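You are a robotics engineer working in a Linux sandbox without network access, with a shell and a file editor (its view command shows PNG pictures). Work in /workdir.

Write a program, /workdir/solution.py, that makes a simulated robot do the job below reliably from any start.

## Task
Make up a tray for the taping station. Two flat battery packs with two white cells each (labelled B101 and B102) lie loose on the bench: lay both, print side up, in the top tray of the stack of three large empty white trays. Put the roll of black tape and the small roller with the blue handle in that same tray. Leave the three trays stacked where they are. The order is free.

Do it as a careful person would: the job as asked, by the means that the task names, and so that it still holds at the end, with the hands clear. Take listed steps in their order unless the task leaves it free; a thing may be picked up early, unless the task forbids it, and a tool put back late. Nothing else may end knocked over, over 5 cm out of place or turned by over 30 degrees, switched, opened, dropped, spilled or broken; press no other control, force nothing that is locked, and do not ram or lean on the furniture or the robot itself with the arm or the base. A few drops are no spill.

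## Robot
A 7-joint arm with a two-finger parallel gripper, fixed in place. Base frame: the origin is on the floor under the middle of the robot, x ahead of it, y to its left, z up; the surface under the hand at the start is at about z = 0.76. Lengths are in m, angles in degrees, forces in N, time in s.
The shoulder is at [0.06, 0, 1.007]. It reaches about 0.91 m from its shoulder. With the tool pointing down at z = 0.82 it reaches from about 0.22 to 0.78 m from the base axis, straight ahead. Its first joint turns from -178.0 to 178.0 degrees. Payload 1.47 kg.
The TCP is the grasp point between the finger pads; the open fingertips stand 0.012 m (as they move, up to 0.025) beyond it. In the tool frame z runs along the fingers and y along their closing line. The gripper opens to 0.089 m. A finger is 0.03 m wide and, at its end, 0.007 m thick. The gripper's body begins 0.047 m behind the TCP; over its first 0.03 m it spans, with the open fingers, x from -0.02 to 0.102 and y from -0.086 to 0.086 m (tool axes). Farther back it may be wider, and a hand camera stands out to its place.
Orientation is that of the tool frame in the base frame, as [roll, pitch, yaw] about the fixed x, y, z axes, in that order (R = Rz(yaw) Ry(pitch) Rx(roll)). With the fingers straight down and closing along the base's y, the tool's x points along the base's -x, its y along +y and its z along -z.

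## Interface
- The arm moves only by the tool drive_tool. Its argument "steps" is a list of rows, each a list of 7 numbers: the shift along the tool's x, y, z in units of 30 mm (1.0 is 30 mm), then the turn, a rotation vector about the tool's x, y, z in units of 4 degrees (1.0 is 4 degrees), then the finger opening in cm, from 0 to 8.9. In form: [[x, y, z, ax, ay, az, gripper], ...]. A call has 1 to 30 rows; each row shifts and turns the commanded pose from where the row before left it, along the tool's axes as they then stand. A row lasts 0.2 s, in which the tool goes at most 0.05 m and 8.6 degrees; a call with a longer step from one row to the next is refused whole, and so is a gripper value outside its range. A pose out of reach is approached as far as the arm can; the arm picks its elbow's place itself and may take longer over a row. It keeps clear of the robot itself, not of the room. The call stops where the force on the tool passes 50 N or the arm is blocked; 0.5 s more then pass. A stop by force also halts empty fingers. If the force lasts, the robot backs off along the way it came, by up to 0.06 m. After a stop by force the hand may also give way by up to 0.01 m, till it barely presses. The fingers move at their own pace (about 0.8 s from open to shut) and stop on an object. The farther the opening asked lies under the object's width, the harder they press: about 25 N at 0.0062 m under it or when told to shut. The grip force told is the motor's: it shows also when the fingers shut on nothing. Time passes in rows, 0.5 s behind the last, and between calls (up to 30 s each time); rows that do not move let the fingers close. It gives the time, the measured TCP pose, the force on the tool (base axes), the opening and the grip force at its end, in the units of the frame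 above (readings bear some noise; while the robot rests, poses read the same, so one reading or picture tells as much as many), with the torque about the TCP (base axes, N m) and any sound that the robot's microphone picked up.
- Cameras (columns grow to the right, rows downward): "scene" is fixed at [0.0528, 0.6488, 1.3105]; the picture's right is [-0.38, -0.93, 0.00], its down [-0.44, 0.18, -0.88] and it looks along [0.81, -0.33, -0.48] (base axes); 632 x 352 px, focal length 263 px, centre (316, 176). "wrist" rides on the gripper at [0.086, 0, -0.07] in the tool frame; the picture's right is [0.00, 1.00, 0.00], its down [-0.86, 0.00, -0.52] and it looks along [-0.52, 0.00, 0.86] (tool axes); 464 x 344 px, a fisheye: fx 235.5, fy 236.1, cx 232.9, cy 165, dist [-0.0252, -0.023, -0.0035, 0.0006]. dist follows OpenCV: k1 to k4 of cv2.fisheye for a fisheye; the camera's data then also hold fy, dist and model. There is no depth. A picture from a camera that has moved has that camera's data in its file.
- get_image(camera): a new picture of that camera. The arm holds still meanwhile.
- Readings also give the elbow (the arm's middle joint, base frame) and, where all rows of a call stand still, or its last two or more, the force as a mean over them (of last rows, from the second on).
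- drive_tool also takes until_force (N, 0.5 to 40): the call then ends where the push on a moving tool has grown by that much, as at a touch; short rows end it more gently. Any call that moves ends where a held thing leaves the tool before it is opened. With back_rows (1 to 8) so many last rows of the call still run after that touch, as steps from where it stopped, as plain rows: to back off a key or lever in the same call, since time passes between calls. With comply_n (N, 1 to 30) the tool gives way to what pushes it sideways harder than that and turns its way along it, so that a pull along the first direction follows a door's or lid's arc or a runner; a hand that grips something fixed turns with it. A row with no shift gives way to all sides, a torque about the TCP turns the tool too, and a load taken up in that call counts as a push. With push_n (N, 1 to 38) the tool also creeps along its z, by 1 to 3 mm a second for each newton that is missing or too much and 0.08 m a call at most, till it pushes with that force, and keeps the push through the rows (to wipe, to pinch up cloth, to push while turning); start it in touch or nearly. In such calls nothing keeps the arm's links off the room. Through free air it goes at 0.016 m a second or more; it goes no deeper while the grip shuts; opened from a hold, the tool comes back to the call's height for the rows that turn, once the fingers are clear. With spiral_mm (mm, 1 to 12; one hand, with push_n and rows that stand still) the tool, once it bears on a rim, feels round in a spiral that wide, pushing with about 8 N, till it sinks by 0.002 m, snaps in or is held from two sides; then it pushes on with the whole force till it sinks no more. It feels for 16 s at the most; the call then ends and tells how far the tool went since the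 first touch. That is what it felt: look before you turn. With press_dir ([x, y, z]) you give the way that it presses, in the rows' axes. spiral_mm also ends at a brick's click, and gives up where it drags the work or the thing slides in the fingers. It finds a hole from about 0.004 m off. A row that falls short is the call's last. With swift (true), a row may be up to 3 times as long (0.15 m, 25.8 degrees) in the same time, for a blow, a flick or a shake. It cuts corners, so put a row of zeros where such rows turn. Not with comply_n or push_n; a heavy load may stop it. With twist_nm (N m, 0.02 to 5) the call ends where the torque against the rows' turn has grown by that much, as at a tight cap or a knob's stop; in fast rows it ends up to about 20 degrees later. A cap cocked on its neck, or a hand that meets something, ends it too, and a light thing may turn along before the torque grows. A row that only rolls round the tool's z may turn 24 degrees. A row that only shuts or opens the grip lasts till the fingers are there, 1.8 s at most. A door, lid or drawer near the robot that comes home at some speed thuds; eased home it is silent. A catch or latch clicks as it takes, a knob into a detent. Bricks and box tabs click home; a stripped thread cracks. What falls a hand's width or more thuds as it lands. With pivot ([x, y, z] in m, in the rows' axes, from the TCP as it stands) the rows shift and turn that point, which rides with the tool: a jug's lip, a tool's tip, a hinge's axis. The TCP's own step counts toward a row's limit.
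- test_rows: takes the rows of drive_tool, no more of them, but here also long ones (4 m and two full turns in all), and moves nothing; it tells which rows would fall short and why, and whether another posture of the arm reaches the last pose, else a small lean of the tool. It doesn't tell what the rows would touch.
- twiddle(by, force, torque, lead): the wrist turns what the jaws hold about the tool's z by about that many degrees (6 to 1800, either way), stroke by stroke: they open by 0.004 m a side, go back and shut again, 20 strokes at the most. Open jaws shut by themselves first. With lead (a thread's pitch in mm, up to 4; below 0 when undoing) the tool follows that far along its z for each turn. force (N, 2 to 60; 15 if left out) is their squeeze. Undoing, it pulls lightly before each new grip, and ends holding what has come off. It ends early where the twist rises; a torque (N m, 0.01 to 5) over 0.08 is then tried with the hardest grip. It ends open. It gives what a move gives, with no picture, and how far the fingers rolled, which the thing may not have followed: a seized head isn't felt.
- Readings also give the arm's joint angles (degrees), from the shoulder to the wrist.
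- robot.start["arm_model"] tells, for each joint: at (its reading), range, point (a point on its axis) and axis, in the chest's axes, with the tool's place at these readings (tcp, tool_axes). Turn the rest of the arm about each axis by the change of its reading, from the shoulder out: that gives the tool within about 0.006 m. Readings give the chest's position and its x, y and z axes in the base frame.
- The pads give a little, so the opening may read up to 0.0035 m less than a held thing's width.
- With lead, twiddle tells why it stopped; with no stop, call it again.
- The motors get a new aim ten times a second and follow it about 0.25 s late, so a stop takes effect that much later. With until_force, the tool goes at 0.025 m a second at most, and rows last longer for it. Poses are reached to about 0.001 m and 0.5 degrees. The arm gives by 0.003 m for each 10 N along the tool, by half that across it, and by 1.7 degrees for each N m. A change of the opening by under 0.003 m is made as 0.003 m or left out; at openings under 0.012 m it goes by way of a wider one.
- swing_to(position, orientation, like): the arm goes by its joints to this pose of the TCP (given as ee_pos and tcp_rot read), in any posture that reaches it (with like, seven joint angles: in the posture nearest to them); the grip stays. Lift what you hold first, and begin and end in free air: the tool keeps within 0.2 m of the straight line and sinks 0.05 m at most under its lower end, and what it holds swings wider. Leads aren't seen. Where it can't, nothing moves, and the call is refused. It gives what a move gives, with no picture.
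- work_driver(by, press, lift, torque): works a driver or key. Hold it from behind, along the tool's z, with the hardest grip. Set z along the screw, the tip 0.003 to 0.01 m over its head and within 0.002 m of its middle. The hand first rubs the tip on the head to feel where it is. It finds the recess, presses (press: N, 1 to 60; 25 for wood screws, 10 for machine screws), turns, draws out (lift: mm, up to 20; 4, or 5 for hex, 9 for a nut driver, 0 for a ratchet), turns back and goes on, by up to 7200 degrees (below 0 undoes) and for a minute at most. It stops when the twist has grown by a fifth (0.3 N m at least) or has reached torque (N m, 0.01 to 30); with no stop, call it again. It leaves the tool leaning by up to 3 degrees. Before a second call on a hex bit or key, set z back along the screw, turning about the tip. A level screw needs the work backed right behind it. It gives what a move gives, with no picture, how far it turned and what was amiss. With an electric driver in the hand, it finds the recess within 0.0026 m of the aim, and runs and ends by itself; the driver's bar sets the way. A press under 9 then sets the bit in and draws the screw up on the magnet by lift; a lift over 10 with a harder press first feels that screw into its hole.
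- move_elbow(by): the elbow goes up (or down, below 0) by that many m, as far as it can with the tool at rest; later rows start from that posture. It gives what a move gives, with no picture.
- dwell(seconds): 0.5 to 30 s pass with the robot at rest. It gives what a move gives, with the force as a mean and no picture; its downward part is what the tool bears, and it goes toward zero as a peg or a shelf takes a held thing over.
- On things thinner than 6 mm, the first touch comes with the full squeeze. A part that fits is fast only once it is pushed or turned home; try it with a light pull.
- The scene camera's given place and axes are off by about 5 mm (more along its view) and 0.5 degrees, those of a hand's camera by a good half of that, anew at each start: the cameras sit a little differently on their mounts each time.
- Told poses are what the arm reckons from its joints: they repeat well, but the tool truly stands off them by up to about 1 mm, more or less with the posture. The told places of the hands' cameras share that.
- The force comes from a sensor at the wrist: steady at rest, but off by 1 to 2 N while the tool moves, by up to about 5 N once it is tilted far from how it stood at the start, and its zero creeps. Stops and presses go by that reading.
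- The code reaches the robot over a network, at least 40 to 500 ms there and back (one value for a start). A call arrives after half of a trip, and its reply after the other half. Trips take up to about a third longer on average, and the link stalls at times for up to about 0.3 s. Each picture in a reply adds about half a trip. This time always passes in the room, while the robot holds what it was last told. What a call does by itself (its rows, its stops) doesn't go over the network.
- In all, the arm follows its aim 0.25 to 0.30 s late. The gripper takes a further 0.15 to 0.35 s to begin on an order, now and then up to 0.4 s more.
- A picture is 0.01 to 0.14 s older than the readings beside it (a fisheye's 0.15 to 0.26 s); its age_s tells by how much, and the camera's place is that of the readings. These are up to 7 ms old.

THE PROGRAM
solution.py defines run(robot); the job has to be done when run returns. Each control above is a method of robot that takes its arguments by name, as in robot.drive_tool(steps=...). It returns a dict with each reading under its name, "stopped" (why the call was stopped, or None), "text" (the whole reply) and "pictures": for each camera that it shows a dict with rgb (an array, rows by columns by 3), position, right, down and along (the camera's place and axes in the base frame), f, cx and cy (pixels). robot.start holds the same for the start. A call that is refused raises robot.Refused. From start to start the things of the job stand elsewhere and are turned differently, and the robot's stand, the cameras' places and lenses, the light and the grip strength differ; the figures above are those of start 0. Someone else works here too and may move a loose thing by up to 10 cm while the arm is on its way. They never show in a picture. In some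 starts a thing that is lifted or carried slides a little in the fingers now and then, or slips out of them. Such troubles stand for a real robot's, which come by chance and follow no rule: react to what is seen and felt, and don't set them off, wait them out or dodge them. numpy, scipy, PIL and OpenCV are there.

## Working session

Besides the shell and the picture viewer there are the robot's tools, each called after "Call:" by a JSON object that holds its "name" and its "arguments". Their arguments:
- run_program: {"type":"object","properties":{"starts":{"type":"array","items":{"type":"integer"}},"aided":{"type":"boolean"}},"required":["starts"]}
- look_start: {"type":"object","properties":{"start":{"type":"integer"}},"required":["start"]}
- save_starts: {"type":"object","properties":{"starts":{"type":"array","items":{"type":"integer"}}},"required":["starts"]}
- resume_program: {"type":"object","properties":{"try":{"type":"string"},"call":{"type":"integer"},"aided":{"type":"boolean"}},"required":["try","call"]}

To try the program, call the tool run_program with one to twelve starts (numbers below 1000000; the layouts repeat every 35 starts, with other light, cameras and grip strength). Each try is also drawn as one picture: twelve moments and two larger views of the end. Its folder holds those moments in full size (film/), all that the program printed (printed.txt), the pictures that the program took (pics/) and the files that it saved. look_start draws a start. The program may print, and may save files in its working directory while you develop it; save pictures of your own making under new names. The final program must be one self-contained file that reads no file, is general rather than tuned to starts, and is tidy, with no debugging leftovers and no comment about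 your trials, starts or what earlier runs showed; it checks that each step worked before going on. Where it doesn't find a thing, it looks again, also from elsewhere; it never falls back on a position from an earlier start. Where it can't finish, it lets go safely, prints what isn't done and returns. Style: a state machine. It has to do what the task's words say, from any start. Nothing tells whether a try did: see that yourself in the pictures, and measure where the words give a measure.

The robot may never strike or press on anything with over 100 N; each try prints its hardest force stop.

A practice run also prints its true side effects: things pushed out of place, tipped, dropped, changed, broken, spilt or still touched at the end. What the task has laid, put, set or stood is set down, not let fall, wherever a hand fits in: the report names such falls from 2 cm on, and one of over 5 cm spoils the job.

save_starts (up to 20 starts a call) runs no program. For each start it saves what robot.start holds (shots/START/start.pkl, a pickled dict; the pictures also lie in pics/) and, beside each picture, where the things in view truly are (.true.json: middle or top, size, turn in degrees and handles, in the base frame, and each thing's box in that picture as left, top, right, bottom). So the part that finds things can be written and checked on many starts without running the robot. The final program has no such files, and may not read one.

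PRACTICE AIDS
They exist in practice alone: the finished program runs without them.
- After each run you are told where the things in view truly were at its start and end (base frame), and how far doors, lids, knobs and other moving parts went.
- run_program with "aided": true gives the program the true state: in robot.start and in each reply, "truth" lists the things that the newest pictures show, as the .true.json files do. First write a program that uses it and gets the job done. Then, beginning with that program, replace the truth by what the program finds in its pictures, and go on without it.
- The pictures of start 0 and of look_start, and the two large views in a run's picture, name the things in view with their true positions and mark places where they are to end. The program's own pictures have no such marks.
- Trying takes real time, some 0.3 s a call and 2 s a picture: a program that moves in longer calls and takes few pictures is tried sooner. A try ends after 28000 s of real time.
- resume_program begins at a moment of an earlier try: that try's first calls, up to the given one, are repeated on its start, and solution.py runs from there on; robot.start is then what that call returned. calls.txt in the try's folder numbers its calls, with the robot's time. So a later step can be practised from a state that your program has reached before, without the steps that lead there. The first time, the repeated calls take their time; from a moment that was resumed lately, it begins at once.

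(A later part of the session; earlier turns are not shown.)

Call:
{"name": "run_program", "arguments": {"starts": [9,18,29,33,1,2,3,11], "aided": true}}

```text
start 9: the program ran to its end; ended at 557 s after 282 calls; force stops 0; side effects: none; picture: runs/021_start9/film.png
truly, at the start (base frame, m): plain battery pack middle [0.212, 0.608, 0.763], turned 68.0 degrees; large tray middle [0.608, 0.403, 0.794], turned -45.0 degrees; plain battery pack middle [0.894, -0.036, 0.763], turned -55.0 degrees; insulating tape middle [0.302, 0.448, 0.769], turned 56.0 degrees; tape roller middle [0.701, 0.193, 0.769], turned -134.0 degrees; roller wheel middle [0.656, 0.146, 0.772], turned to 0.0 degrees (shut 0.0, open 360.0); large battery tray middle [0.608, 0.403, 0.781], turned -45.0 degrees; large battery tray middle [0.608, 0.403, 0.768], turned -45.0 degrees; tape strip middle [0.745, 0.291, 0.761], turned -43.0 degrees; tape strip middle [0.757, 0.304, 0.761], turned -43.0 degrees; tape strip middle [0.77, 0.317, 0.761], turned -43.0 degrees; tape strip middle [0.796, 0.242, 0.761], turned -43.0 degrees; tape strip middle [0.782, 0.33, 0.761], turned -43.0 degrees; tape strip middle [0.809, 0.255, 0.761], turned -43.0 degrees; tape strip middle [0.795, 0.343, 0.761], turned -43.0 degrees; tape strip middle [0.821, 0.268, 0.761], turned -43.0 degrees
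truly, at the end (base frame, m): plain battery pack middle [0.554, 0.383, 0.792], turned 135.0 degrees; large tray middle [0.609, 0.404, 0.794], turned -45.0 degrees; plain battery pack middle [0.688, 0.515, 0.792], turned 135.0 degrees; insulating tape middle [0.611, 0.463, 0.798], turned 37.0 degrees; tape roller middle [0.611, 0.265, 0.798], turned -135.0 degrees; laid tape strip middle [0.49, 0.391, 0.795], turned 135.0 degrees; lead of pack b one zero two middle [0.458, 0.391, 0.791], turned to -1.2 degrees (shut 0.0, open 90.0); roller wheel middle [0.565, 0.219, 0.802], turned to 1.7 degrees (shut 0.0, open 360.0); large battery tray middle [0.608, 0.404, 0.781], turned -45.0 degrees; large battery tray middle [0.608, 0.403, 0.768], turned -45.0 degrees; lead of pack b one zero one middle [0.591, 0.523, 0.791], turned to -1.2 degrees (shut 0.0, open 90.0); laid tape strip middle [0.623, 0.524, 0.795], turned 135.0 degrees; tape strip middle [0.745, 0.291, 0.761], turned -43.0 degrees; tape strip middle [0.757, 0.304, 0.761], turned -43.0 degrees; tape strip middle [0.77, 0.317, 0.761], turned -43.0 degrees; tape strip middle [0.782, 0.33, 0.761], turned -43.0 degrees
truly, parts that move: roller wheel turns from 0 (shut) to 360 (open) degrees: 0 at the start, 0 to 2.6 on the way, 1.7 at the end; lead of pack b one zero one turns from 0 (shut) to 90 (open) degrees: -0.9 at the start, -2.6 to -0.9 on the way, -1.2 at the end; right margin of the tape sheet turns from 0 (shut) to 90 (open) degrees: -0 at the start, -0 to -0 on the way, -0 at the end; left margin of the tape sheet turns from 0 (shut) to 90 (open) degrees: -0 at the start, -0 to -0 on the way, -0 at the end; probe clamp lever turns from -3 (shut) to 80 (open) degrees: 80 at the start, 80 to 80 on the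 way, 80 at the end; lead of pack b one zero two turns from 0 (shut) to 90 (open) degrees: -0.9 at the start, -3 to 2.3 on the way, -1.2 at the end; lead of pack b one zero seven turns from 0 (shut) to 90 (open) degrees: -0.4 at the start, -0.4 to -0.4 on the way, -0.4 at the end; left margin of the part-used tape sheet turns from 0 (shut) to 90 (open) degrees: -0 at the start, -0 to -0 on the way, -0 at the end
LAY_DOWN: it slipped out of the fingers
The tray is made up.

start 18: the program ran to its end; ended at 453 s after 220 calls; force stops 0; side effects: none; picture: runs/021_start18/film.png
truly, at the start (base frame, m): plain battery pack middle [0.212, 0.566, 0.763], turned 45.0 degrees; large tray middle [0.573, 0.368, 0.794], turned -45.0 degrees; plain battery pack middle [0.797, -0.104, 0.763], turned 178.0 degrees; insulating tape middle [0.272, 0.422, 0.769], turned -178.0 degrees; tape roller middle [0.863, 0.043, 0.769], turned 146.0 degrees
truly, at the end (base frame, m): plain battery pack middle [0.516, 0.345, 0.792], turned 135.0 degrees; large tray middle [0.573, 0.368, 0.794], turned -45.0 degrees; plain battery pack middle [0.65, 0.478, 0.792], turned 135.0 degrees; insulating tape middle [0.573, 0.428, 0.798], turned 163.0 degrees; tape roller middle [0.575, 0.229, 0.798], turned -135.0 degrees; laid tape strip middle [0.451, 0.354, 0.795], turned 135.0 degrees; lead of pack b one zero two middle [0.419, 0.353, 0.791], turned to -1.2 degrees (shut 0.0, open 90.0); roller wheel middle [0.529, 0.183, 0.802], turned to 0.1 degrees (shut 0.0, open 360.0); large battery tray middle [0.573, 0.368, 0.781], turned -45.0 degrees; large battery tray middle [0.573, 0.368, 0.768], turned -45.0 degrees; lead of pack b one zero one middle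 [0.553, 0.486, 0.791], turned to -1.2 degrees (shut 0.0, open 90.0); laid tape strip middle [0.585, 0.487, 0.795], turned 135.0 degrees; tape strip middle [0.71, 0.255, 0.761], turned -44.0 degrees; tape strip middle [0.722, 0.268, 0.761], turned -44.0 degrees; tape strip middle [0.735, 0.281, 0.761], turned -44.0 degrees; tape strip middle [0.747, 0.294, 0.761], turned -44.0 degrees
truly, parts that move: roller wheel turns from 0 (shut) to 360 (open) degrees: -0 at the start, -0 to 0.5 on the way, 0.1 at the end; lead of pack b one zero one turns from 0 (shut) to 90 (open) degrees: -0.9 at the start, -2.6 to -0.9 on the way, -1.2 at the end; right margin of the tape sheet turns from 0 (shut) to 90 (open) degrees: -0 at the start, -0 to -0 on the way, -0 at the end; probe clamp lever turns from -3 (shut) to 80 (open) degrees: 80 at the start, 80 to 80 on the way, 80 at the end; left margin of the tape sheet turns from 0 (shut) to 90 (open) degrees: -0 at the start, -0 to -0 on the way, -0 at the end; lead of pack b one zero two turns from 0 (shut) to 90 (open) degrees: -0.9 at the start, -3 to -0.9 on the way, -1.2 at the end; lead of pack b one zero seven turns from 0 (shut) to 90 (open) degrees: -0.4 at the start, -0.4 to -0.4 on the way, -0.4 at the end; left margin of the part-used tape sheet turns from 0 (shut) to 90 (open) degrees: -0 at the start, -0 to -0 on the way, -0 at the end
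PUSH: the push met resistance
The tray is made up.

start 29: the program ran to its end; ended at 425 s after 194 calls; force stops 0; side effects: none; picture: runs/021_start29/film.png
truly, at the start (base frame, m): plain battery pack middle [0.049, 0.627, 0.763], turned 143.0 degrees; large tray middle [0.431, 0.368, 0.794], turned -45.0 degrees; plain battery pack middle [0.54, 0.092, 0.763], turned 51.0 degrees; insulating tape middle [0.128, 0.397, 0.769], turned -65.0 degrees; tape roller middle [0.739, 0.045, 0.769], turned 147.0 degrees; laid tape strip middle [0.542, 0.157, 0.766], turned 51.0 degrees; roller wheel middle [0.684, 0.08, 0.772], turned to -0.0 degrees (shut 0.0, open 360.0); lead of pack b one zero one middle [0.538, 0.189, 0.762], turned to -0.9 degrees (shut 0.0, open 90.0); tape strip middle [0.619, 0.207, 0.761], turned -43.0 degrees; tape strip middle [0.632, 0.22, 0.761], turned -43.0 degrees; tape strip middle [0.568, 0.255, 0.761], turned -43.0 degrees; tape strip middle [0.644, 0.233, 0.761], turned -43.0 degrees; tape strip middle [0.581, 0.268, 0.761], turned -43.0 degrees; tape strip middle [0.657, 0.246, 0.761], turned -43.0 degrees; tape strip middle [0.593, 0.281, 0.761], turned -43.0 degrees; tape strip middle [0.669, 0.259, 0.761], turned -43.0 degrees
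truly, at the end (base frame, m): plain battery pack middle [0.383, 0.344, 0.792], turned 135.0 degrees; large tray middle [0.432, 0.369, 0.794], turned -45.0 degrees; plain battery pack middle [0.511, 0.48, 0.792], turned 135.0 degrees; insulating tape middle [0.451, 0.414, 0.798], turned -95.0 degrees; tape roller middle [0.436, 0.231, 0.798], turned -135.0 degrees; laid tape strip middle [0.318, 0.353, 0.795], turned 135.0 degrees; lead of pack b one zero two middle [0.286, 0.352, 0.791], turned to -1.2 degrees (shut 0.0, open 90.0); roller wheel middle [0.39, 0.185, 0.802], turned to -1.6 degrees (shut 0.0, open 360.0); large battery tray middle [0.432, 0.368, 0.781], turned -45.0 degrees; large battery tray middle [0.432, 0.368, 0.768], turned -45.0 degrees; lead of pack b one zero one middle [0.414, 0.488, 0.791], turned to -1.2 degrees (shut 0.0, open 90.0); laid tape strip middle [0.446, 0.489, 0.795], turned 135.0 degrees; tape strip middle [0.568, 0.255, 0.761], turned -43.0 degrees; tape strip middle [0.581, 0.268, 0.761], turned -43.0 degrees; tape strip middle [0.593, 0.281, 0.761], turned -43.0 degrees; tape strip middle [0.605, 0.294, 0.761], turned -43.0 degrees
truly, parts that move: roller wheel turns from 0 (shut) to 360 (open) degrees: -0 at the start, -1.7 to -0 on the way, -1.6 at the end; lead of pack b one zero one turns from 0 (shut) to 90 (open) degrees: -0.9 at the start, -2.6 to -0.9 on the way, -1.2 at the end; probe clamp lever turns from -3 (shut) to 80 (open) degrees: 80 at the start, 80 to 80 on the way, 80 at the end; right margin of the tape sheet turns from 0 (shut) to 90 (open) degrees: -0 at the start, -0 to -0 on the way, -0 at the end; lead of pack b one zero two turns from 0 (shut) to 90 (open) degrees: -0.9 at the start, -3 to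 -0.9 on the way, -1.2 at the end; lead of pack b one zero seven turns from 0 (shut) to 90 (open) degrees: -0.4 at the start, -0.4 to -0.4 on the way, -0.4 at the end; left margin of the part-used tape sheet turns from 0 (shut) to 90 (open) degrees: -0 at the start, -0 to -0 on the way, -0 at the end
The tray is made up.

start 33: the program ran to its end; ended at 495 s after 250 calls; force stops 0; side effects: none; picture: runs/021_start33/film.png
truly, at the start (base frame, m): plain battery pack middle [0.035, 0.581, 0.763], turned -31.0 degrees; large tray middle [0.431, 0.439, 0.794], turned -45.0 degrees; plain battery pack middle [0.72, -0.01, 0.763], turned -48.0 degrees; insulating tape middle [0.07, 0.73, 0.769], turned -5.0 degrees; tape roller middle [0.612, 0.233, 0.769], turned -45.0 degrees; laid tape strip middle [0.1, 0.589, 0.766], turned -31.0 degrees; lead of pack b one zero two middle [0.131, 0.597, 0.762], turned to -0.9 degrees (shut 0.0, open 90.0); large battery tray middle [0.431, 0.439, 0.781], turned -45.0 degrees; large battery tray middle [0.431, 0.439, 0.768], turned -45.0 degrees
truly, at the end (base frame, m): plain battery pack middle [0.379, 0.419, 0.792], turned 135.0 degrees; large tray middle [0.432, 0.44, 0.794], turned -45.0 degrees; plain battery pack middle [0.51, 0.551, 0.792], turned 135.0 degrees; insulating tape middle [0.517, 0.42, 0.798], turned -60.0 degrees; tape roller middle [0.436, 0.301, 0.798], turned 45.0 degrees; laid tape strip middle [0.314, 0.428, 0.795], turned 135.0 degrees; roller wheel middle [0.482, 0.347, 0.802], turned to 1.5 degrees (shut 0.0, open 360.0); lead of pack b one zero two middle [0.282, 0.427, 0.791], turned to -1.2 degrees (shut 0.0, open 90.0); large battery tray middle [0.431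, 0.439, 0.781], turned -45.0 degrees; large battery tray middle [0.431, 0.439, 0.768], turned -45.0 degrees; lead of pack b one zero one middle [0.413, 0.56, 0.791], turned to -1.2 degrees (shut 0.0, open 90.0); laid tape strip middle [0.445, 0.56, 0.795], turned 135.0 degrees; tape strip middle [0.568, 0.326, 0.761], turned -43.0 degrees; tape strip middle [0.581, 0.339, 0.761], turned -43.0 degrees; tape strip middle [0.593, 0.352, 0.761], turned -43.0 degrees; tape strip middle [0.605, 0.365, 0.761], turned -43.0 degrees
truly, parts that move: lead of pack b one zero two turns from 0 (shut) to 90 (open) degrees: -0.9 at the start, -3 to -0.9 on the way, -1.2 at the end; roller wheel turns from 0 (shut) to 360 (open) degrees: -0 at the start, -0.2 to 1.7 on the way, 1.5 at the end; lead of pack b one zero one turns from 0 (shut) to 90 (open) degrees: -0.9 at the start, -3.4 to -0.8 on the way, -1.2 at the end; right margin of the tape sheet turns from 0 (shut) to 90 (open) degrees: -0 at the start, -0 to -0 on the way, -0 at the end; probe clamp lever turns from -3 (shut) to 80 (open) degrees: 80 at the start, 80 to 80 on the way, 80 at the end; tester mode dial turns from 0 (shut) to 90 (open) degrees: 0 at the start, 0 to 0 on the way, 0 at the end; left margin of the tape sheet turns from 0 (shut) to 90 (open) degrees: -0 at the start, -0 to -0 on the way, -0 at the end; lead of pack b one zero seven turns from 0 (shut) to 90 (open) degrees: -0.4 at the start, -0.4 to -0.4 on the way, -0.4 at the end
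PICK_UP: the fingers did not get the roll of tape
The tray is made up.

start 1: the program ran to its end; ended at 387 s after 207 calls; force stops 0; side effects: none; picture: runs/021_start1/film.png
truly, at the start (base frame, m): plain battery pack middle [0.638, 0.33, 0.763], turned -49.0 degrees; large tray middle [0.765, -0.095, 0.794], turned -90.0 degrees; plain battery pack middle [0.58, -0.538, 0.763], turned 54.0 degrees; insulating tape middle [0.545, 0.121, 0.769], turned 127.0 degrees; tape roller middle [0.643, -0.344, 0.769], turned 164.0 degrees; laid tape strip middle [0.702, 0.316, 0.766], turned -49.0 degrees
truly, at the end (base frame, m): plain battery pack middle [0.712, -0.072, 0.792], turned 90.0 degrees; large tray middle [0.765, -0.095, 0.794], turned -90.0 degrees; plain battery pack middle [0.896, -0.074, 0.792], turned 90.0 degrees; insulating tape middle [0.808, -0.053, 0.798], turned 113.0 degrees; tape roller middle [0.668, -0.195, 0.798], turned 180.0 degrees; laid tape strip middle [0.673, -0.02, 0.795], turned 90.0 degrees; lead of pack b one zero two middle [0.65, 0.002, 0.791], turned to -1.1 degrees (shut 0.0, open 90.0); roller wheel middle [0.603, -0.195, 0.802], turned to -0.1 degrees (shut 0.0, open 360.0); large battery tray middle [0.765, -0.095, 0.781], turned -90.0 degrees; large battery tray middle [0.765, -0.095, 0.768], turned -90.0 degrees; lead of pack b one zero one middle [0.834, 0.0, 0.791], turned to -1.2 degrees (shut 0.0, open 90.0); laid tape strip middle [0.857, -0.022, 0.795], turned 90.0 degrees; tape strip middle [0.782, -0.272, 0.761], turned -89.0 degrees; tape strip middle [0.8, -0.271, 0.761], turned -89.0 degrees; tape strip middle [0.818, -0.271, 0.761], turned -89.0 degrees; tape strip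 middle [0.836, -0.27, 0.761], turned -89.0 degrees
truly, parts that move: roller wheel turns from 0 (shut) to 360 (open) degrees: 0 at the start, -0.1 to 0.3 on the way, -0.1 at the end; lead of pack b one zero one turns from 0 (shut) to 90 (open) degrees: -0.9 at the start, -2.8 to -0.9 on the way, -1.2 at the end; right margin of the tape sheet turns from 0 (shut) to 90 (open) degrees: -0 at the start, -0 to -0 on the way, -0 at the end; left margin of the tape sheet turns from 0 (shut) to 90 (open) degrees: -0 at the start, -0 to -0 on the way, -0 at the end; probe clamp lever turns from -3 (shut) to 80 (open) degrees: 80 at the start, 80 to 80 on the way, 80 at the end; lead of pack b one zero two turns from 0 (shut) to 90 (open) degrees: -0.9 at the start, -3 to -0.9 on the way, -1.1 at the end; lead of pack b one zero seven turns from 0 (shut) to 90 (open) degrees: -0.4 at the start, -0.4 to -0.4 on the way, -0.4 at the end; left margin of the part-used tape sheet turns from 0 (shut) to 90 (open) degrees: -0 at the start, -0 to -0 on the way, -0 at the end
PUSH: the push met resistance
The tray is made up.

start 2: the program ran to its end; ended at 489 s after 255 calls; force stops 0; side effects: none; picture: runs/021_start2/film.png
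truly, at the start (base frame, m): plain battery pack middle [0.543, 0.39, 0.763], turned 81.0 degrees; large tray middle [0.715, -0.045, 0.794], turned -90.0 degrees; plain battery pack middle [0.589, -0.505, 0.763], turned -147.0 degrees; insulating tape middle [0.671, 0.318, 0.769], turned -68.0 degrees; tape roller middle [0.529, -0.303, 0.769], turned 118.0 degrees
truly, at the end (base frame, m): plain battery pack middle [0.663, -0.021, 0.792], turned 90.0 degrees; large tray middle [0.715, -0.045, 0.794], turned -90.0 degrees; plain battery pack middle [0.848, -0.023, 0.792], turned 90.0 degrees; insulating tape middle [0.569, -0.116, 0.798], turned -96.0 degrees; tape roller middle [0.603, -0.181, 0.812], turned -180.0 degrees; laid tape strip middle [0.623, 0.031, 0.795], turned 90.0 degrees; lead of pack b one zero two middle [0.6, 0.053, 0.791], turned to -1.1 degrees (shut 0.0, open 90.0); large battery tray middle [0.715, -0.045, 0.781], turned -90.0 degrees; roller wheel middle [0.538, -0.182, 0.815], turned to -34.5 degrees (shut 0.0, open 360.0); large battery tray middle [0.715, -0.045, 0.768], turned -90.0 degrees; lead of pack b one zero one middle [0.786, 0.052, 0.791], turned to -1.2 degrees (shut 0.0, open 90.0); laid tape strip middle [0.809, 0.03, 0.795], turned 90.0 degrees; tape strip middle [0.732, -0.222, 0.761], turned -89.0 degrees; tape strip middle [0.75, -0.221, 0.761], turned -89.0 degrees; tape strip middle [0.768, -0.221, 0.761], turned -89.0 degrees; tape strip middle [0.786, -0.22, 0.761], turned -89.0 degrees
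truly, parts that move: roller wheel turns from 0 (shut) to 360 (open) degrees: -0 at the start, -60 to 200.3 on the way, -34.5 at the end; lead of pack b one zero one turns from 0 (shut) to 90 (open) degrees: -0.9 at the start, -2.6 to -0.9 on the way, -1.2 at the end; right margin of the tape sheet turns from 0 (shut) to 90 (open) degrees: -0 at the start, -0 to -0 on the way, -0 at the end; left margin of the tape sheet turns from 0 (shut) to 90 (open) degrees: -0 at the start, -0 to -0 on the way, -0 at the end; probe clamp lever turns from -3 (shut) to 80 (open) degrees: 80 at the start, 80 to 80 on the way, 80 at the end; lead of pack b one zero two turns from 0 (shut) to 90 (open) degrees: -0.9 at the start, -3 to 7.2 on the way, -1.1 at the end; lead of pack b one zero seven turns from 0 (shut) to 90 (open) degrees: -0.4 at the start, -0.4 to -0.4 on the way, -0.4 at the end; left margin of the part-used tape sheet turns from 0 (shut) to 90 (open) degrees: -0 at the start, -0 to -0 on the way, -0 at the end
SET_DOWN: it slipped out of the fingers
PICK_UP: the fingers came down on something
SET_DOWN: it slipped out of the fingers
LAY_DOWN: it slipped out of the fingers
PUSH: the push met resistance
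The tray is made up.

start 3: the program ran to its end; ended at 383 s after 202 calls; force stops 0; side effects: none; picture: runs/021_start3/film.png
truly, at the start (base frame, m): plain battery pack middle [0.531, 0.371, 0.763], turned -170.0 degrees; large tray middle [0.715, -0.045, 0.794], turned -90.0 degrees; plain battery pack middle [0.579, -0.549, 0.763], turned 11.0 degrees; insulating tape middle [0.586, 0.196, 0.769], turned 167.0 degrees; tape roller middle [0.632, -0.39, 0.769], turned -90.0 degrees; roller wheel middle [0.632, -0.455, 0.773], turned to -0.2 degrees (shut 0.0, open 360.0); tape strip middle [0.732, -0.222, 0.761], turned -89.0 degrees; laid tape strip middle [0.622, -0.5, 0.766], turned 11.0 degrees; tape strip middle [0.734, -0.292, 0.761], turned -89.0 degrees; tape strip middle [0.75, -0.221, 0.761], turned -89.0 degrees; tape strip middle [0.752, -0.292, 0.761], turned -89.0 degrees; tape strip middle [0.768, -0.221, 0.761], turned -89.0 degrees; tape strip middle [0.77, -0.291, 0.761], turned -89.0 degrees; large battery tray middle [0.715, -0.045, 0.781], turned -90.0 degrees; large battery tray middle [0.715, -0.045, 0.768], turned -90.0 degrees; tape strip middle [0.786, -0.22, 0.761], turned -89.0 degrees
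truly, at the end (base frame, m): plain battery pack middle [0.663, -0.023, 0.792], turned 90.0 degrees; large tray middle [0.715, -0.045, 0.794], turned -90.0 degrees; plain battery pack middle [0.849, -0.022, 0.792], turned 90.0 degrees; insulating tape middle [0.761, -0.004, 0.798], turned 147.0 degrees; tape roller middle [0.622, -0.144, 0.798], turned 0.0 degrees; laid tape strip middle [0.623, 0.029, 0.795], turned 90.0 degrees; roller wheel middle [0.687, -0.144, 0.802], turned to -8.8 degrees (shut 0.0, open 360.0); lead of pack b one zero two middle [0.6, 0.051, 0.791], turned to -1.2 degrees (shut 0.0, open 90.0); large battery tray middle [0.715, -0.045, 0.781], turned -90.0 degrees; large battery tray middle [0.715, -0.045, 0.768], turned -90.0 degrees; lead of pack b one zero one middle [0.787, 0.053, 0.791], turned to -1.2 degrees (shut 0.0, open 90.0); laid tape strip middle [0.81, 0.03, 0.795], turned 90.0 degrees; tape strip middle [0.732, -0.222, 0.761], turned -89.0 degrees; tape strip middle [0.75, -0.221, 0.761], turned -89.0 degrees; tape strip middle [0.768, -0.221, 0.761], turned -89.0 degrees; tape strip middle [0.786, -0.22, 0.761], turned -89.0 degrees
truly, parts that move: roller wheel turns from 0 (shut) to 360 (open) degrees: -0.2 at the start, -10.1 to -0.2 on the way, -8.8 at the end; lead of pack b one zero two turns from 0 (shut) to 90 (open) degrees: -0.9 at the start, -3.1 to -0.9 on the way, -1.2 at the end; right margin of the tape sheet turns from 0 (shut) to 90 (open) degrees: -0 at the start, -0 to -0 on the way, -0 at the end; lead of pack b one zero one turns from 0 (shut) to 90 (open) degrees: -1.2 at the start, -2.8 to -1 on the way, -1.2 at the end; probe clamp lever turns from -3 (shut) to 80 (open) degrees: 80 at the start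, 80 to 80 on the way, 80 at the end; tester start button slides from 0 (shut) to 4 (open) mm: -0 at the start, -0 to -0 on the way, -0 at the end; lead of pack b one zero seven turns from 0 (shut) to 90 (open) degrees: -0.4 at the start, -0.4 to -0.4 on the way, -0.4 at the end; left margin of the part-used tape sheet turns from 0 (shut) to 90 (open) degrees: -0 at the start, -0 to -0 on the way, -0 at the end
The tray is made up.

start 11: the program ran to its end; ended at 488 s after 248 calls; force stops 0; side effects: none; picture: runs/021_start11/film.png
truly, at the start (base frame, m): plain battery pack middle [0.511, 0.314, 0.763], turned 90.0 degrees; large tray middle [0.665, -0.145, 0.794], turned -90.0 degrees; plain battery pack middle [0.495, -0.675, 0.763], turned -155.0 degrees; insulating tape middle [0.596, 0.07, 0.769], turned -19.0 degrees; tape roller middle [0.565, -0.462, 0.769], turned 94.0 degrees; large battery tray middle [0.665, -0.145, 0.781], turned -90.0 degrees; large battery tray middle [0.665, -0.145, 0.768], turned -90.0 degrees; laid tape strip middle [0.472, 0.366, 0.766], turned 90.0 degrees; lead of pack b one zero two middle [0.449, 0.388, 0.762], turned to -0.9 degrees (shut 0.0, open 90.0); carrier pad middle [0.792, 0.178, 0.771], turned -90.0 degrees; laptop base middle [0.792, 0.178, 0.788], turned -90.0 degrees
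truly, at the end (base frame, m): plain battery pack middle [0.613, -0.122, 0.792], turned 90.0 degrees; large tray middle [0.665, -0.145, 0.794], turned -90.0 degrees; plain battery pack middle [0.799, -0.122, 0.792], turned 90.0 degrees; insulating tape middle [0.71, -0.102, 0.798], turned -27.0 degrees; tape roller middle [0.56, -0.246, 0.798], turned -179.0 degrees; laid tape strip middle [0.573, -0.07, 0.795], turned 90.0 degrees; lead of pack b one zero two middle [0.55, -0.048, 0.791], turned to -1.2 degrees (shut 0.0, open 90.0); large battery tray middle [0.665, -0.145, 0.781], turned -90.0 degrees; roller wheel middle [0.495, -0.247, 0.801], turned to 94.0 degrees (shut 0.0, open 360.0); large battery tray middle [0.665, -0.145, 0.768], turned -90.0 degrees; lead of pack b one zero one middle [0.736, -0.048, 0.791], turned to -1.1 degrees (shut 0.0, open 90.0); laid tape strip middle [0.759, -0.07, 0.795], turned 90.0 degrees; tape strip middle [0.682, -0.322, 0.761], turned -89.0 degrees; tape strip middle [0.7, -0.321, 0.761], turned -89.0 degrees; tape strip middle [0.718, -0.321, 0.761], turned -89.0 degrees; tape strip middle [0.736, -0.32, 0.761], turned -89.0 degrees
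truly, parts that move: lead of pack b one zero two turns from 0 (shut) to 90 (open) degrees: -0.9 at the start, -3.2 to -0.9 on the way, -1.2 at the end; roller wheel turns from 0 (shut) to 360 (open) degrees: -0 at the start, -0 to 119.1 on the way, 94 at the end; lead of pack b one zero one turns from 0 (shut) to 90 (open) degrees: -0.9 at the start, -2.9 to -0.9 on the way, -1.1 at the end; right margin of the tape sheet turns from 0 (shut) to 90 (open) degrees: -0 at the start, -0 to -0 on the way, -0 at the end; probe clamp lever turns from -3 (shut) to 80 (open) degrees: 80 at the start, 80 to 80 on the way, 80 at the end; left margin of the tape sheet turns from 0 (shut) to 90 (open) degrees: -0 at the start, -0 to -0 on the way, -0 at the end; emergency stop knob slides from 0 (shut) to 8 (open) mm: 0 at the start, 0 to 0 on the way, 0 at the end; lead of pack b one zero seven turns from 0 (shut) to 90 (open) degrees: -0.4 at the start, -0.4 to -0.4 on the way, -0.4 at the end
SET_DOWN: it slipped out of the fingers
PUSH: the fingers came down on something
The tray is made up.
```

```bash
cd /workdir; for s in 9 18 33 1 11; do echo == $s; grep -B4 -A1 -E 'SETBACK' runs/021_start$s/log.txt | cut -c1-190; done; echo == 2; cut -c1-190 runs/021_start2/log.txt | grep -v -E 'stroke|want' | head -60; grep -c REFUSED runs/021*/log.txt
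```

```text
== 9
[218 441s]   opening 0.0056 [-0.5279, -0.0294, 0.0028] [79.0, 64.0, 40.0, 115.0, -134.0, 113.0, 62.0]
[219 444s] LAY_DOWN
[220 444s]   inhand lay_down [2.0, -1.0, 43.0] at [-529.0, 125.0, 60.0] -180 tilt 45 [45.0, 51.0, 62.0, 103.0, -103.0, 64.0, 18.0]
[221 445s]    stop drive_tool stopped in row 5: the held thing left the tool; the commanded pose is  [0.187, 0.5864, 0.8748] [-0.3, -0.2, -0.3] 0.0
[221 445s]   SETBACK it slipped out of the fingers [24.0, 39.0, 68.0, 120.0, -103.0, 54.0, 18.0] [-0.4264, 0.0944, 0.1148]
[221 445s] RECOVER
== 18
[52 107s]   seen (368,165,174d)
[52 107s]   true pack(368,165,174d z3 t0)
[57 118s]   early 0.0
[58 122s]    stop drive_tool stopped in row 16: the force on the tool changed by as much as was ask [0.7679, 0.0427, 0.7859] [-0.5, -0.5, -0.1] 0.0596
[58 122s]   SETBACK the push met resistance [-2.0, 52.0, 4.0, 73.0, 10.0, 44.0, -51.0] [0.3678, 0.1726, 0.0259]
[58 122s] RECOVER
== 33
[124 248s]   loose (-462,211,1d) (-382,82,14d) clutter (-284,345,90d)[0.04 0.04] (-778,71,23d)[0.15 0.07]
[126 250s]   seen (-460,212,1d)
[126 250s]   true tape(-461,214,40d z9 t0)
[126 250s] PICK_UP
[130 259s]   SETBACK the fingers did not get the roll of tape [90.0, 53.0, -0.0, 72.0, 1.0, 40.0, -0.0] [-0.4595, 0.2117, 0.0259]
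[130 259s] RECOVER
== 1
[122 223s]   true pack(-347,102,85d z3 t0)
[122 223s]   stroke 12 10
[127 234s]   early 0.0001
[128 238s]    stop drive_tool stopped in row 20: the force on the tool changed by as much as was ask [0.6782, 0.2442, 0.7884] [-0.2, 0.2, 0.1] 0.0
[128 238s]   SETBACK the push met resistance [20.0, 41.0, -0.0, 116.0, -6.0, -22.0, 3.0] [-0.3406, 0.1782, 0.0284]
[128 238s] RECOVER
== 11
[10 15s] PICK_UP
[15 26s]   opening 0.0178 [0.3255, 0.1634, 0.0272] [-42.0, 57.0, -2.0, 60.0, 2.0, 63.0, 42.0]
[15 26s] SET_DOWN
[16 27s]    stop drive_tool stopped in row 5: the held thing left the tool; the commanded pose is  [0.5678, -0.4276, 0.8443] [-0.3, -0.1, -0.1] 0.0
[16 27s]   SETBACK it slipped out of the fingers [-40.0, 46.0, 1.0, 71.0, -1.0, 63.0, 31.0] [0.2841, 0.1653, 0.0843]
[16 27s] RECOVER
--
[98 201s]   seen (307,120,-136d)
[98 201s]   true pack(308,119,-136d z3 t0)
[98 201s]   stroke 0 9
[102 210s]   early 0.0148
[102 210s]   SETBACK the fingers came down on something [-28.0, 46.0, -12.0, 103.0, -1.0, -13.0, 13.0] [0.31, 0.214, 0.0427]
[102 210s] RECOVER
== 2
[0 0s] FIND_TRAY
[3 4s] MEASURE_BENCH
[8 10s]   tray (0,262,-0d) [0.4512, -0.0435, 0.76] [-0.0002, -0.0015, 0.0006] [224.5039, 220.8047, 224.2817]
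[8 10s] SEARCH
[10 15s]   loose (257,79,-152d) (459,139,-58d) clutter (437,355,90d)[0.06 0.12]
[12 18s]   seen (258,79,-152d)
[12 18s]   true roller(259,78,-152d z9 t0)
[12 18s] PICK_UP
[17 29s]   opening 0.0179 [0.2648, 0.0825, 0.0272] [-33.0, 31.0, -0.0, 105.0, 0.0, 43.0, 29.0]
[17 29s] SET_DOWN
[18 31s]    stop drive_tool stopped in row 6: the held thing left the tool; the commanded pose is  [0.5644, -0.2528, 0.8567] [0.2, -0.2, -0.2] 0.0
[18 31s]   SETBACK it slipped out of the fingers [-30.0, 25.0, 4.0, 103.0, -2.0, 52.0, 16.0] [0.2092, 0.1134, 0.0967]
[18 31s] RECOVER
[20 34s] TAKE_STOCK
[23 38s]   seen (-0,262,0d)
[23 38s]   true tray(1,264,0d z34 t0)
[23 38s] SEARCH
[25 41s]   loose (278,43,-116d) (458,138,-58d) clutter (435,355,90d)[0.06 0.11]
[27 44s]   seen (279,42,-115d)
[27 44s]   true roller(279,42,-116d z9 t10)
[27 44s] PICK_UP
[31 53s]   SETBACK the fingers came down on something [-38.0, 27.0, 1.0, 109.0, -1.0, 43.0, -11.0] [0.283, 0.0496, 0.0403]
[31 53s] RECOVER
[32 54s] TAKE_STOCK
[35 60s]   seen (0,262,-0d)
[35 60s]   true tray(1,264,0d z34 t0)
[35 60s] SEARCH
[37 62s]   loose (310,81,-126d) (459,139,-58d) clutter (435,355,90d)[0.06 0.12]
[39 64s]   seen (312,79,-125d)
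[39 64s]   true roller(312,80,-126d z9 t0)
[39 64s] PICK_UP
[44 75s]   opening 0.0179 [0.3164, 0.0858, 0.0272] [-37.0, 37.0, 0.0, 96.0, -0.0, 47.0, -2.0]
[44 75s] SET_DOWN
[45 78s]    stop drive_tool stopped in row 11: the held thing left the tool; the commanded pose is [0.6254, -0.1448, 0.8561] [0.2, -0.5, -0.2] 0.0
[45 78s]   SETBACK it slipped out of the fingers [-23.0, 29.0, 10.0, 98.0, -6.0, 54.0, -10.0] [0.1012, 0.1743, 0.0961]
[45 78s] RECOVER
[47 81s] TAKE_STOCK
[50 84s]   seen (-1,262,-0d) roller(141,149,-90d)
[50 84s]   true tray(1,264,0d z34 t0) roller(137,152,-90d z52 t0)
[50 84s] SEARCH
[52 87s]   loose (459,138,-58d) clutter (438,353,90d)[0.07 0.12]
[54 90s]   seen (460,138,-57d)
[54 90s]   true pack(461,138,-57d z3 t0)
[59 101s]   early -0.0001
[65 117s]   seen (354,72,-82d)
[65 117s]   true pack(354,71,-82d z3 t0)
[70 128s]   early -0.0002
[76 144s]   seen (237,97,-120d)
[76 144s]   true pack(238,96,-120d z3 t0)
[81 155s]   early -0.0001
[87 169s]   seen (274,54,-153d)
[87 169s]   true pack(274,53,-153d z3 t0)
[92 180s]   early -0.0001
[98 196s]   seen (399,73,179d)
[98 196s]   true pack(400,72,-180d z3 t0)
[103 207s]   early -0.0003
[108 217s]   seen (400,18,180d)
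[108 217s]   true pack(400,17,-180d z3 t0)
[108 217s] TAKE_AT_EDGE
[119 237s]   opening 0.0057 [0.3992, -0.0279, 0.0028] [-79.0, 53.0, 5.0, 110.0, 102.0, 82.0, -74.0]
runs/021_start1/log.txt:1
runs/021_start11/log.txt:0
runs/021_start18/log.txt:0
runs/021_start2/log.txt:2
runs/021_start29/log.txt:0
runs/021_start3/log.txt:0
runs/021_start33/log.txt:0
runs/021_start9/log.txt:0
```

View /workdir/runs/021_start2/film.png

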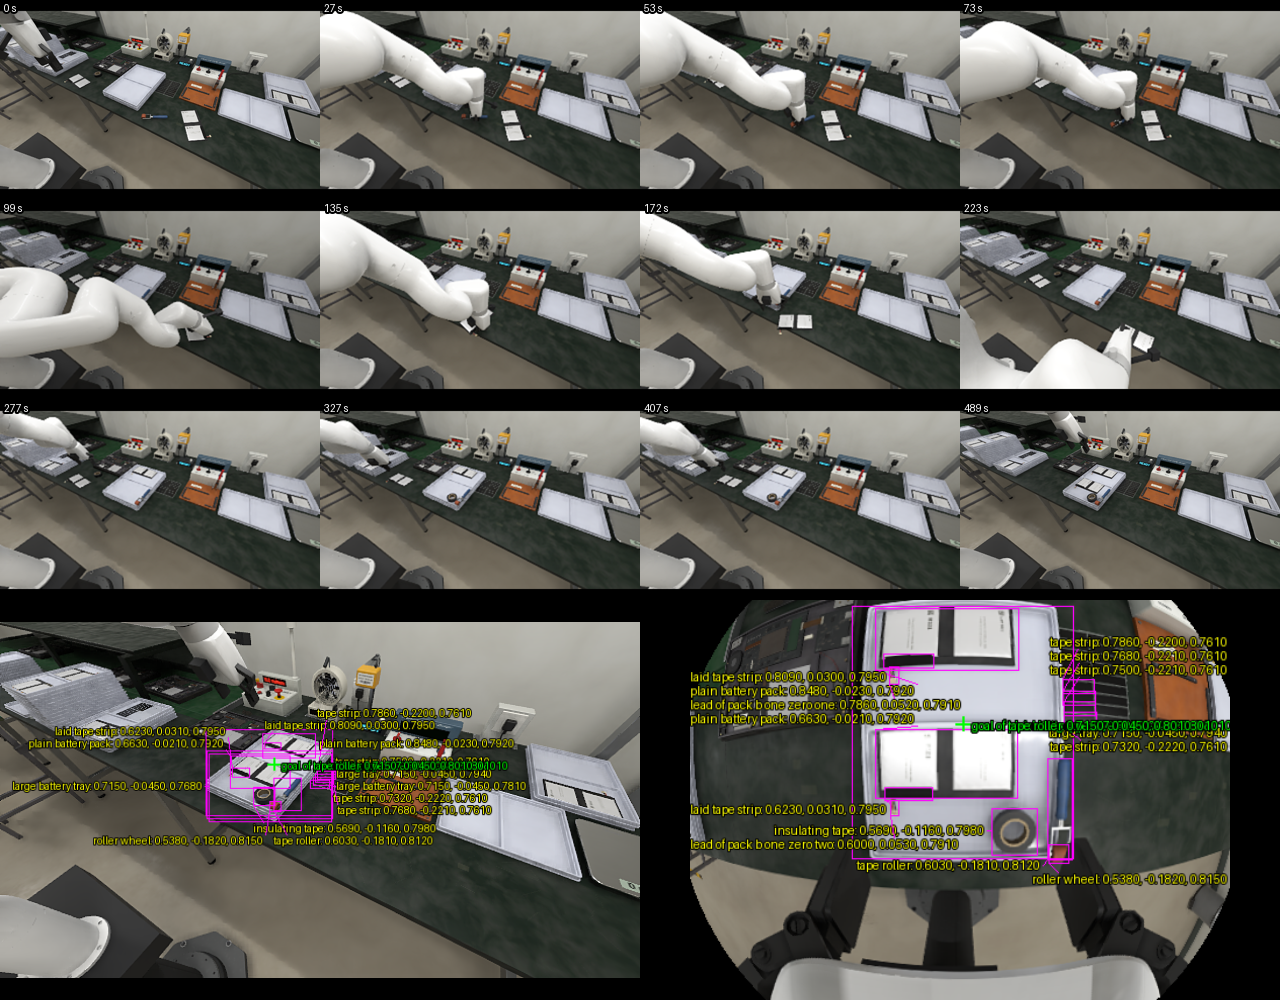

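```bash
cd /workdir && for s in 18 33 1; do echo == $s; grep -A10 -E 'SETBACK' runs/021_start$s/log.txt | grep -E 'loose|true (pack|tape)' | cut -c1-190; done; echo == 11;  grep -A16 -E 'came down' runs/021_start11/log.txt | cut -c1-150;  echo == 2; grep -B4 -A9 -E 'resist|LAY_DOWN' runs/021_start2/log.txt | cut -c1-170 | grep -v -E 'TAKE_STOCK|SEARCH|RECOVER'; grep -h REFUSED runs/021*/log.txt; grep -h inhand runs/021*/log.txt | cut -c1-100 | head -40
```

```text
== 18
[64 130s]   loose (366,113,180d) clutter (435,353,90d)[0.07 0.12]
[66 132s]   true pack(367,113,-180d z3 t0)
== 33
[138 271s]   loose (-550,215,0d) (-380,83,14d) clutter (-279,345,90d)[0.04 0.05] (-777,73,23d)[0.14 0.07]
[140 274s]   true tape(-552,216,34d z9 t0)
== 1
[136 251s]   loose (-385,100,102d) clutter (-285,348,90d)[0.04 0.04] (-817,145,4d)[0.15 0.13]
[138 253s]   true pack(-387,100,102d z3 t0)
== 11
[102 210s]   SETBACK the fingers came down on something [-28.0, 46.0, -12.0, 103.0, -1.0, -13.0, 13.0] [0.31, 0.214, 0.0427]
[102 210s] RECOVER
[104 213s] TAKE_STOCK
[107 217s]   seen (-0,262,-0d)
[107 217s]   true tray(1,262,0d z34 t0) tape(-214,193,71d z9 t0)
[107 217s] SEARCH
[109 220s]   loose (280,184,-145d) (309,121,-136d) clutter (436,353,90d)[0.07 0.11]
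[111 223s]   seen (281,182,-143d)
[111 223s]   true roller(281,183,-143d z9 t0)
[111 223s] PICK_UP
[116 235s]   opening 0.0178 [0.3224, 0.2114, 0.0302] [-44.0, 54.0, 2.0, 68.0, 10.0, 46.0, -46.0]
[116 235s] SET_DOWN
[119 242s]   early 0.0037
[122 247s] TAKE_STOCK
[125 251s]   seen (0,262,-0d) roller(101,157,-88d)
[125 251s]   true tray(1,262,0d z34 t0) tape(-214,193,71d z9 t0) roller(102,157,-89d z38 t0)
[125 251s] SEARCH
== 2
[108 217s]   seen (400,18,180d)
[108 217s]   true pack(400,17,-180d z3 t0)
[108 217s] TAKE_AT_EDGE
[119 237s]   opening 0.0057 [0.3992, -0.0279, 0.0028] [-79.0, 53.0, 5.0, 110.0, 102.0, 82.0, -74.0]
[120 240s] LAY_DOWN
[121 240s]   inhand lay_down [2.0, -0.0, 47.0] at [401.0, 127.0, 60.0] -180 tilt 45 [-48.0, 31.0, -0.0, 104.0, 72.0, 34.0, -17.0]
[127 252s]   early 0.0008
[134 266s]   seen (-1,263,-0d) roller(141,149,-90d) battery pack(-22,395,179d)
[134 266s]   true tray(1,264,0d z34 t0) pack(-21,397,-180d z32 t0) roller(137,152,-90d z52 t0)
[139 274s]   loose (-363,218,1d) (-435,92,171d) clutter (-280,342,0d)[0.04 0.04] (-817,126,6d)[0.15 0.11]
[141 277s]   seen (-362,219,-0d)
[141 277s]   true tape(-362,220,22d z9 t0)
--
[178 351s]   seen (-435,14,180d)
[178 351s]   true pack(-435,15,-180d z3 t0)
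[178 351s] TAKE_AT_EDGE
[189 370s]   opening 0.0057 [-0.4352, -0.028, 0.0028] [77.0, 49.0, -4.0, 120.0, -104.0, 84.0, 80.0]
[190 373s] LAY_DOWN
[191 373s]   inhand lay_down [-0.0, -0.0, 43.0] at [-435.0, 127.0, 60.0] -180 tilt 45 [47.0, 26.0, -4.0, 112.0, -77.0, 28.0, 21.0]
[192 375s]   SETBACK it slipped out of the fingers [40.0, 9.0, -9.0, 128.0, -83.0, 21.0, 17.0] [-0.3218, 0.0956, 0.1394]
[197 383s]   seen (-2,263,-0d) roller(141,148,-90d) roll of tape(70,119,-1d) battery pack(-23,396,179d)
[197 383s]   true tray(1,264,0d z34 t0) pack(-21,397,-180d z32 t0) tape(72,118,-6d z38 t0) roller(137,152,-90d z52 t0)
[199 385s]   loose (-319,131,175d) clutter (-282,345,90d)[0.04 0.04] (-823,124,7d)[0.15 0.1 ]
[201 387s]   seen (-317,131,175d)
--
[211 407s]   seen (-358,129,-178d)
[211 407s]   true pack(-357,128,-177d z3 t0)
[216 418s]   early -0.0003
[217 424s]    stop drive_tool stopped in row 27: the force on the tool changed by as much as was ask [0.5321, 0.3151, 0.7816] [0.3, 0.3, -0.4] 0.06
[217 424s]   SETBACK the push met resistance [33.0, 32.0, 1.0, 104.0, -1.0, 43.0, 34.0] [-0.3587, 0.0807, 0.0216]
[221 430s]   seen (-1,264,-0d) roll of tape(70,119,-0d) battery pack(-22,396,179d)
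[221 430s]   true tray(1,264,0d z34 t0) pack(-21,397,-180d z32 t0) tape(72,118,-6d z38 t0) roller(137,152,-90d z52 t0)
[223 432s]   loose (-359,17,180d) clutter (-282,342,0d)[0.04 0.04] (-819,129,3d)[0.15 0.11]
[225 434s]   seen (-358,16,180d)
[225 434s]   true pack(-357,16,-180d z3 t0)
[225 434s] TAKE_AT_EDGE
[227 439s]    REFUSED swing_to [94.0, 35.0, -14.0, 143.0, 80.0, -76.0, -85.0] it found no way there; nothing moved
[228 444s]    REFUSED swing_to [97.0, 42.0, -17.0, 137.0, 85.0, -79.0, -91.0] it found no way there; nothing moved
[237 457s]   opening 0.0057 [-0.3575, -0.0284, 0.0028] [56.0, 46.0, 13.0, 134.0, -116.0, 98.0, 85.0]
[238 459s] LAY_DOWN
[239 459s]   inhand lay_down [-0.0, 0.0, 44.0] at [-358.0, 127.0, 61.0] -180 tilt 45 [28.0, 18.0, 9.0, 123.0, -92.0, 27.0, 27.0]
[245 472s]   early 0.0001
[253 489s]   seen (-2,263,-1d) roller(141,150,-89d) roll of tape(70,119,-0d) battery pack(-23,396,179d) battery pack(-24,212,180d)
[253 489s]   true pack(-23,212,-180d z32 t0) tray(1,264,0d z34 t0) pack(-21,397,-180d z32 t0) tape(72,118,-6d z38 t0) roller(137,152,-90d z52 t0)
[253 489s] PARK
[181 343s]    REFUSED swing_to [88.0, 43.0, -16.0, 135.0, 76.0, -79.0, -91.0] it found no way there; nothing moved
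[227 439s]    REFUSED swing_to [94.0, 35.0, -14.0, 143.0, 80.0, -76.0, -85.0] it found no way there; nothing moved
[228 444s]    REFUSED swing_to [97.0, 42.0, -17.0, 137.0, 85.0, -79.0, -91.0] it found no way there; nothing moved
[74 134s]   inhand lay_down [-1.0, 0.0, 43.0] at [323.0, 126.0, 61.0] -179 tilt 45 [-80.0, 43.0, 44.
[192 361s]   inhand lay_down [1.0, -1.0, 42.0] at [-409.0, 126.0, 60.0] -180 tilt 45 [39.0, 24.0, -8
[173 349s]   inhand lay_down [1.0, -2.0, 41.0] at [452.0, 126.0, 64.0] -180 tilt 45 [-60.0, 50.0, -4
[233 458s]   inhand lay_down [-1.0, 2.0, 44.0] at [-458.0, 127.0, 62.0] -180 tilt 45 [54.0, 13.0, -1
[89 177s]   inhand lay_down [-1.0, 1.0, 46.0] at [366.0, 126.0, 60.0] -180 tilt 45 [-11.0, 31.0, 2.0
[202 418s]   inhand lay_down [1.0, 0.0, 45.0] at [-533.0, 128.0, 59.0] -180 tilt 45 [40.0, 56.0, 73.
[121 240s]   inhand lay_down [2.0, -0.0, 47.0] at [401.0, 127.0, 60.0] -180 tilt 45 [-48.0, 31.0, -0
[191 373s]   inhand lay_down [-0.0, -0.0, 43.0] at [-435.0, 127.0, 60.0] -180 tilt 45 [47.0, 26.0, -
[239 459s]   inhand lay_down [-0.0, 0.0, 44.0] at [-358.0, 127.0, 61.0] -180 tilt 45 [28.0, 18.0, 9.
[95 214s]   inhand lay_down [-0.0, -1.0, 43.0] at [391.0, 125.0, 63.0] 180 tilt 45 [-24.0, 14.0, 13.
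[180 393s]   inhand lay_down [0.0, 0.0, 44.0] at [-501.0, 125.0, 62.0] -179 tilt 45 [52.0, 72.0, 85.
[85 155s]   inhand lay_down [-2.0, -1.0, 43.0] at [383.0, 125.0, 63.0] -180 tilt 45 [-48.0, 30.0, 1.
[188 356s]   inhand lay_down [-2.0, 1.0, 51.0] at [-448.0, 130.0, 58.0] -180 tilt 45 [48.0, 27.0, -3
[106 214s]   inhand lay_down [2.0, 1.0, 43.0] at [369.0, 124.0, 61.0] 180 tilt 45 [-17.0, 10.0, 18.0
[234 467s]   inhand lay_down [-0.0, -0.0, 39.0] at [-430.0, 127.0, 60.0] 180 tilt 45 [48.0, 66.0, 78
[139 288s]   inhand lay_down [-0.0, 1.0, 48.0] at [317.0, 129.0, 57.0] -180 tilt 45 [-2.0, 31.0, 2.0
[220 444s]   inhand lay_down [2.0, -1.0, 43.0] at [-529.0, 125.0, 60.0] -180 tilt 45 [45.0, 51.0, 62
[267 528s]   inhand lay_down [0.0, 0.0, 42.0] at [-491.0, 126.0, 61.0] -180 tilt 45 [38.0, 47.0, 63.
```

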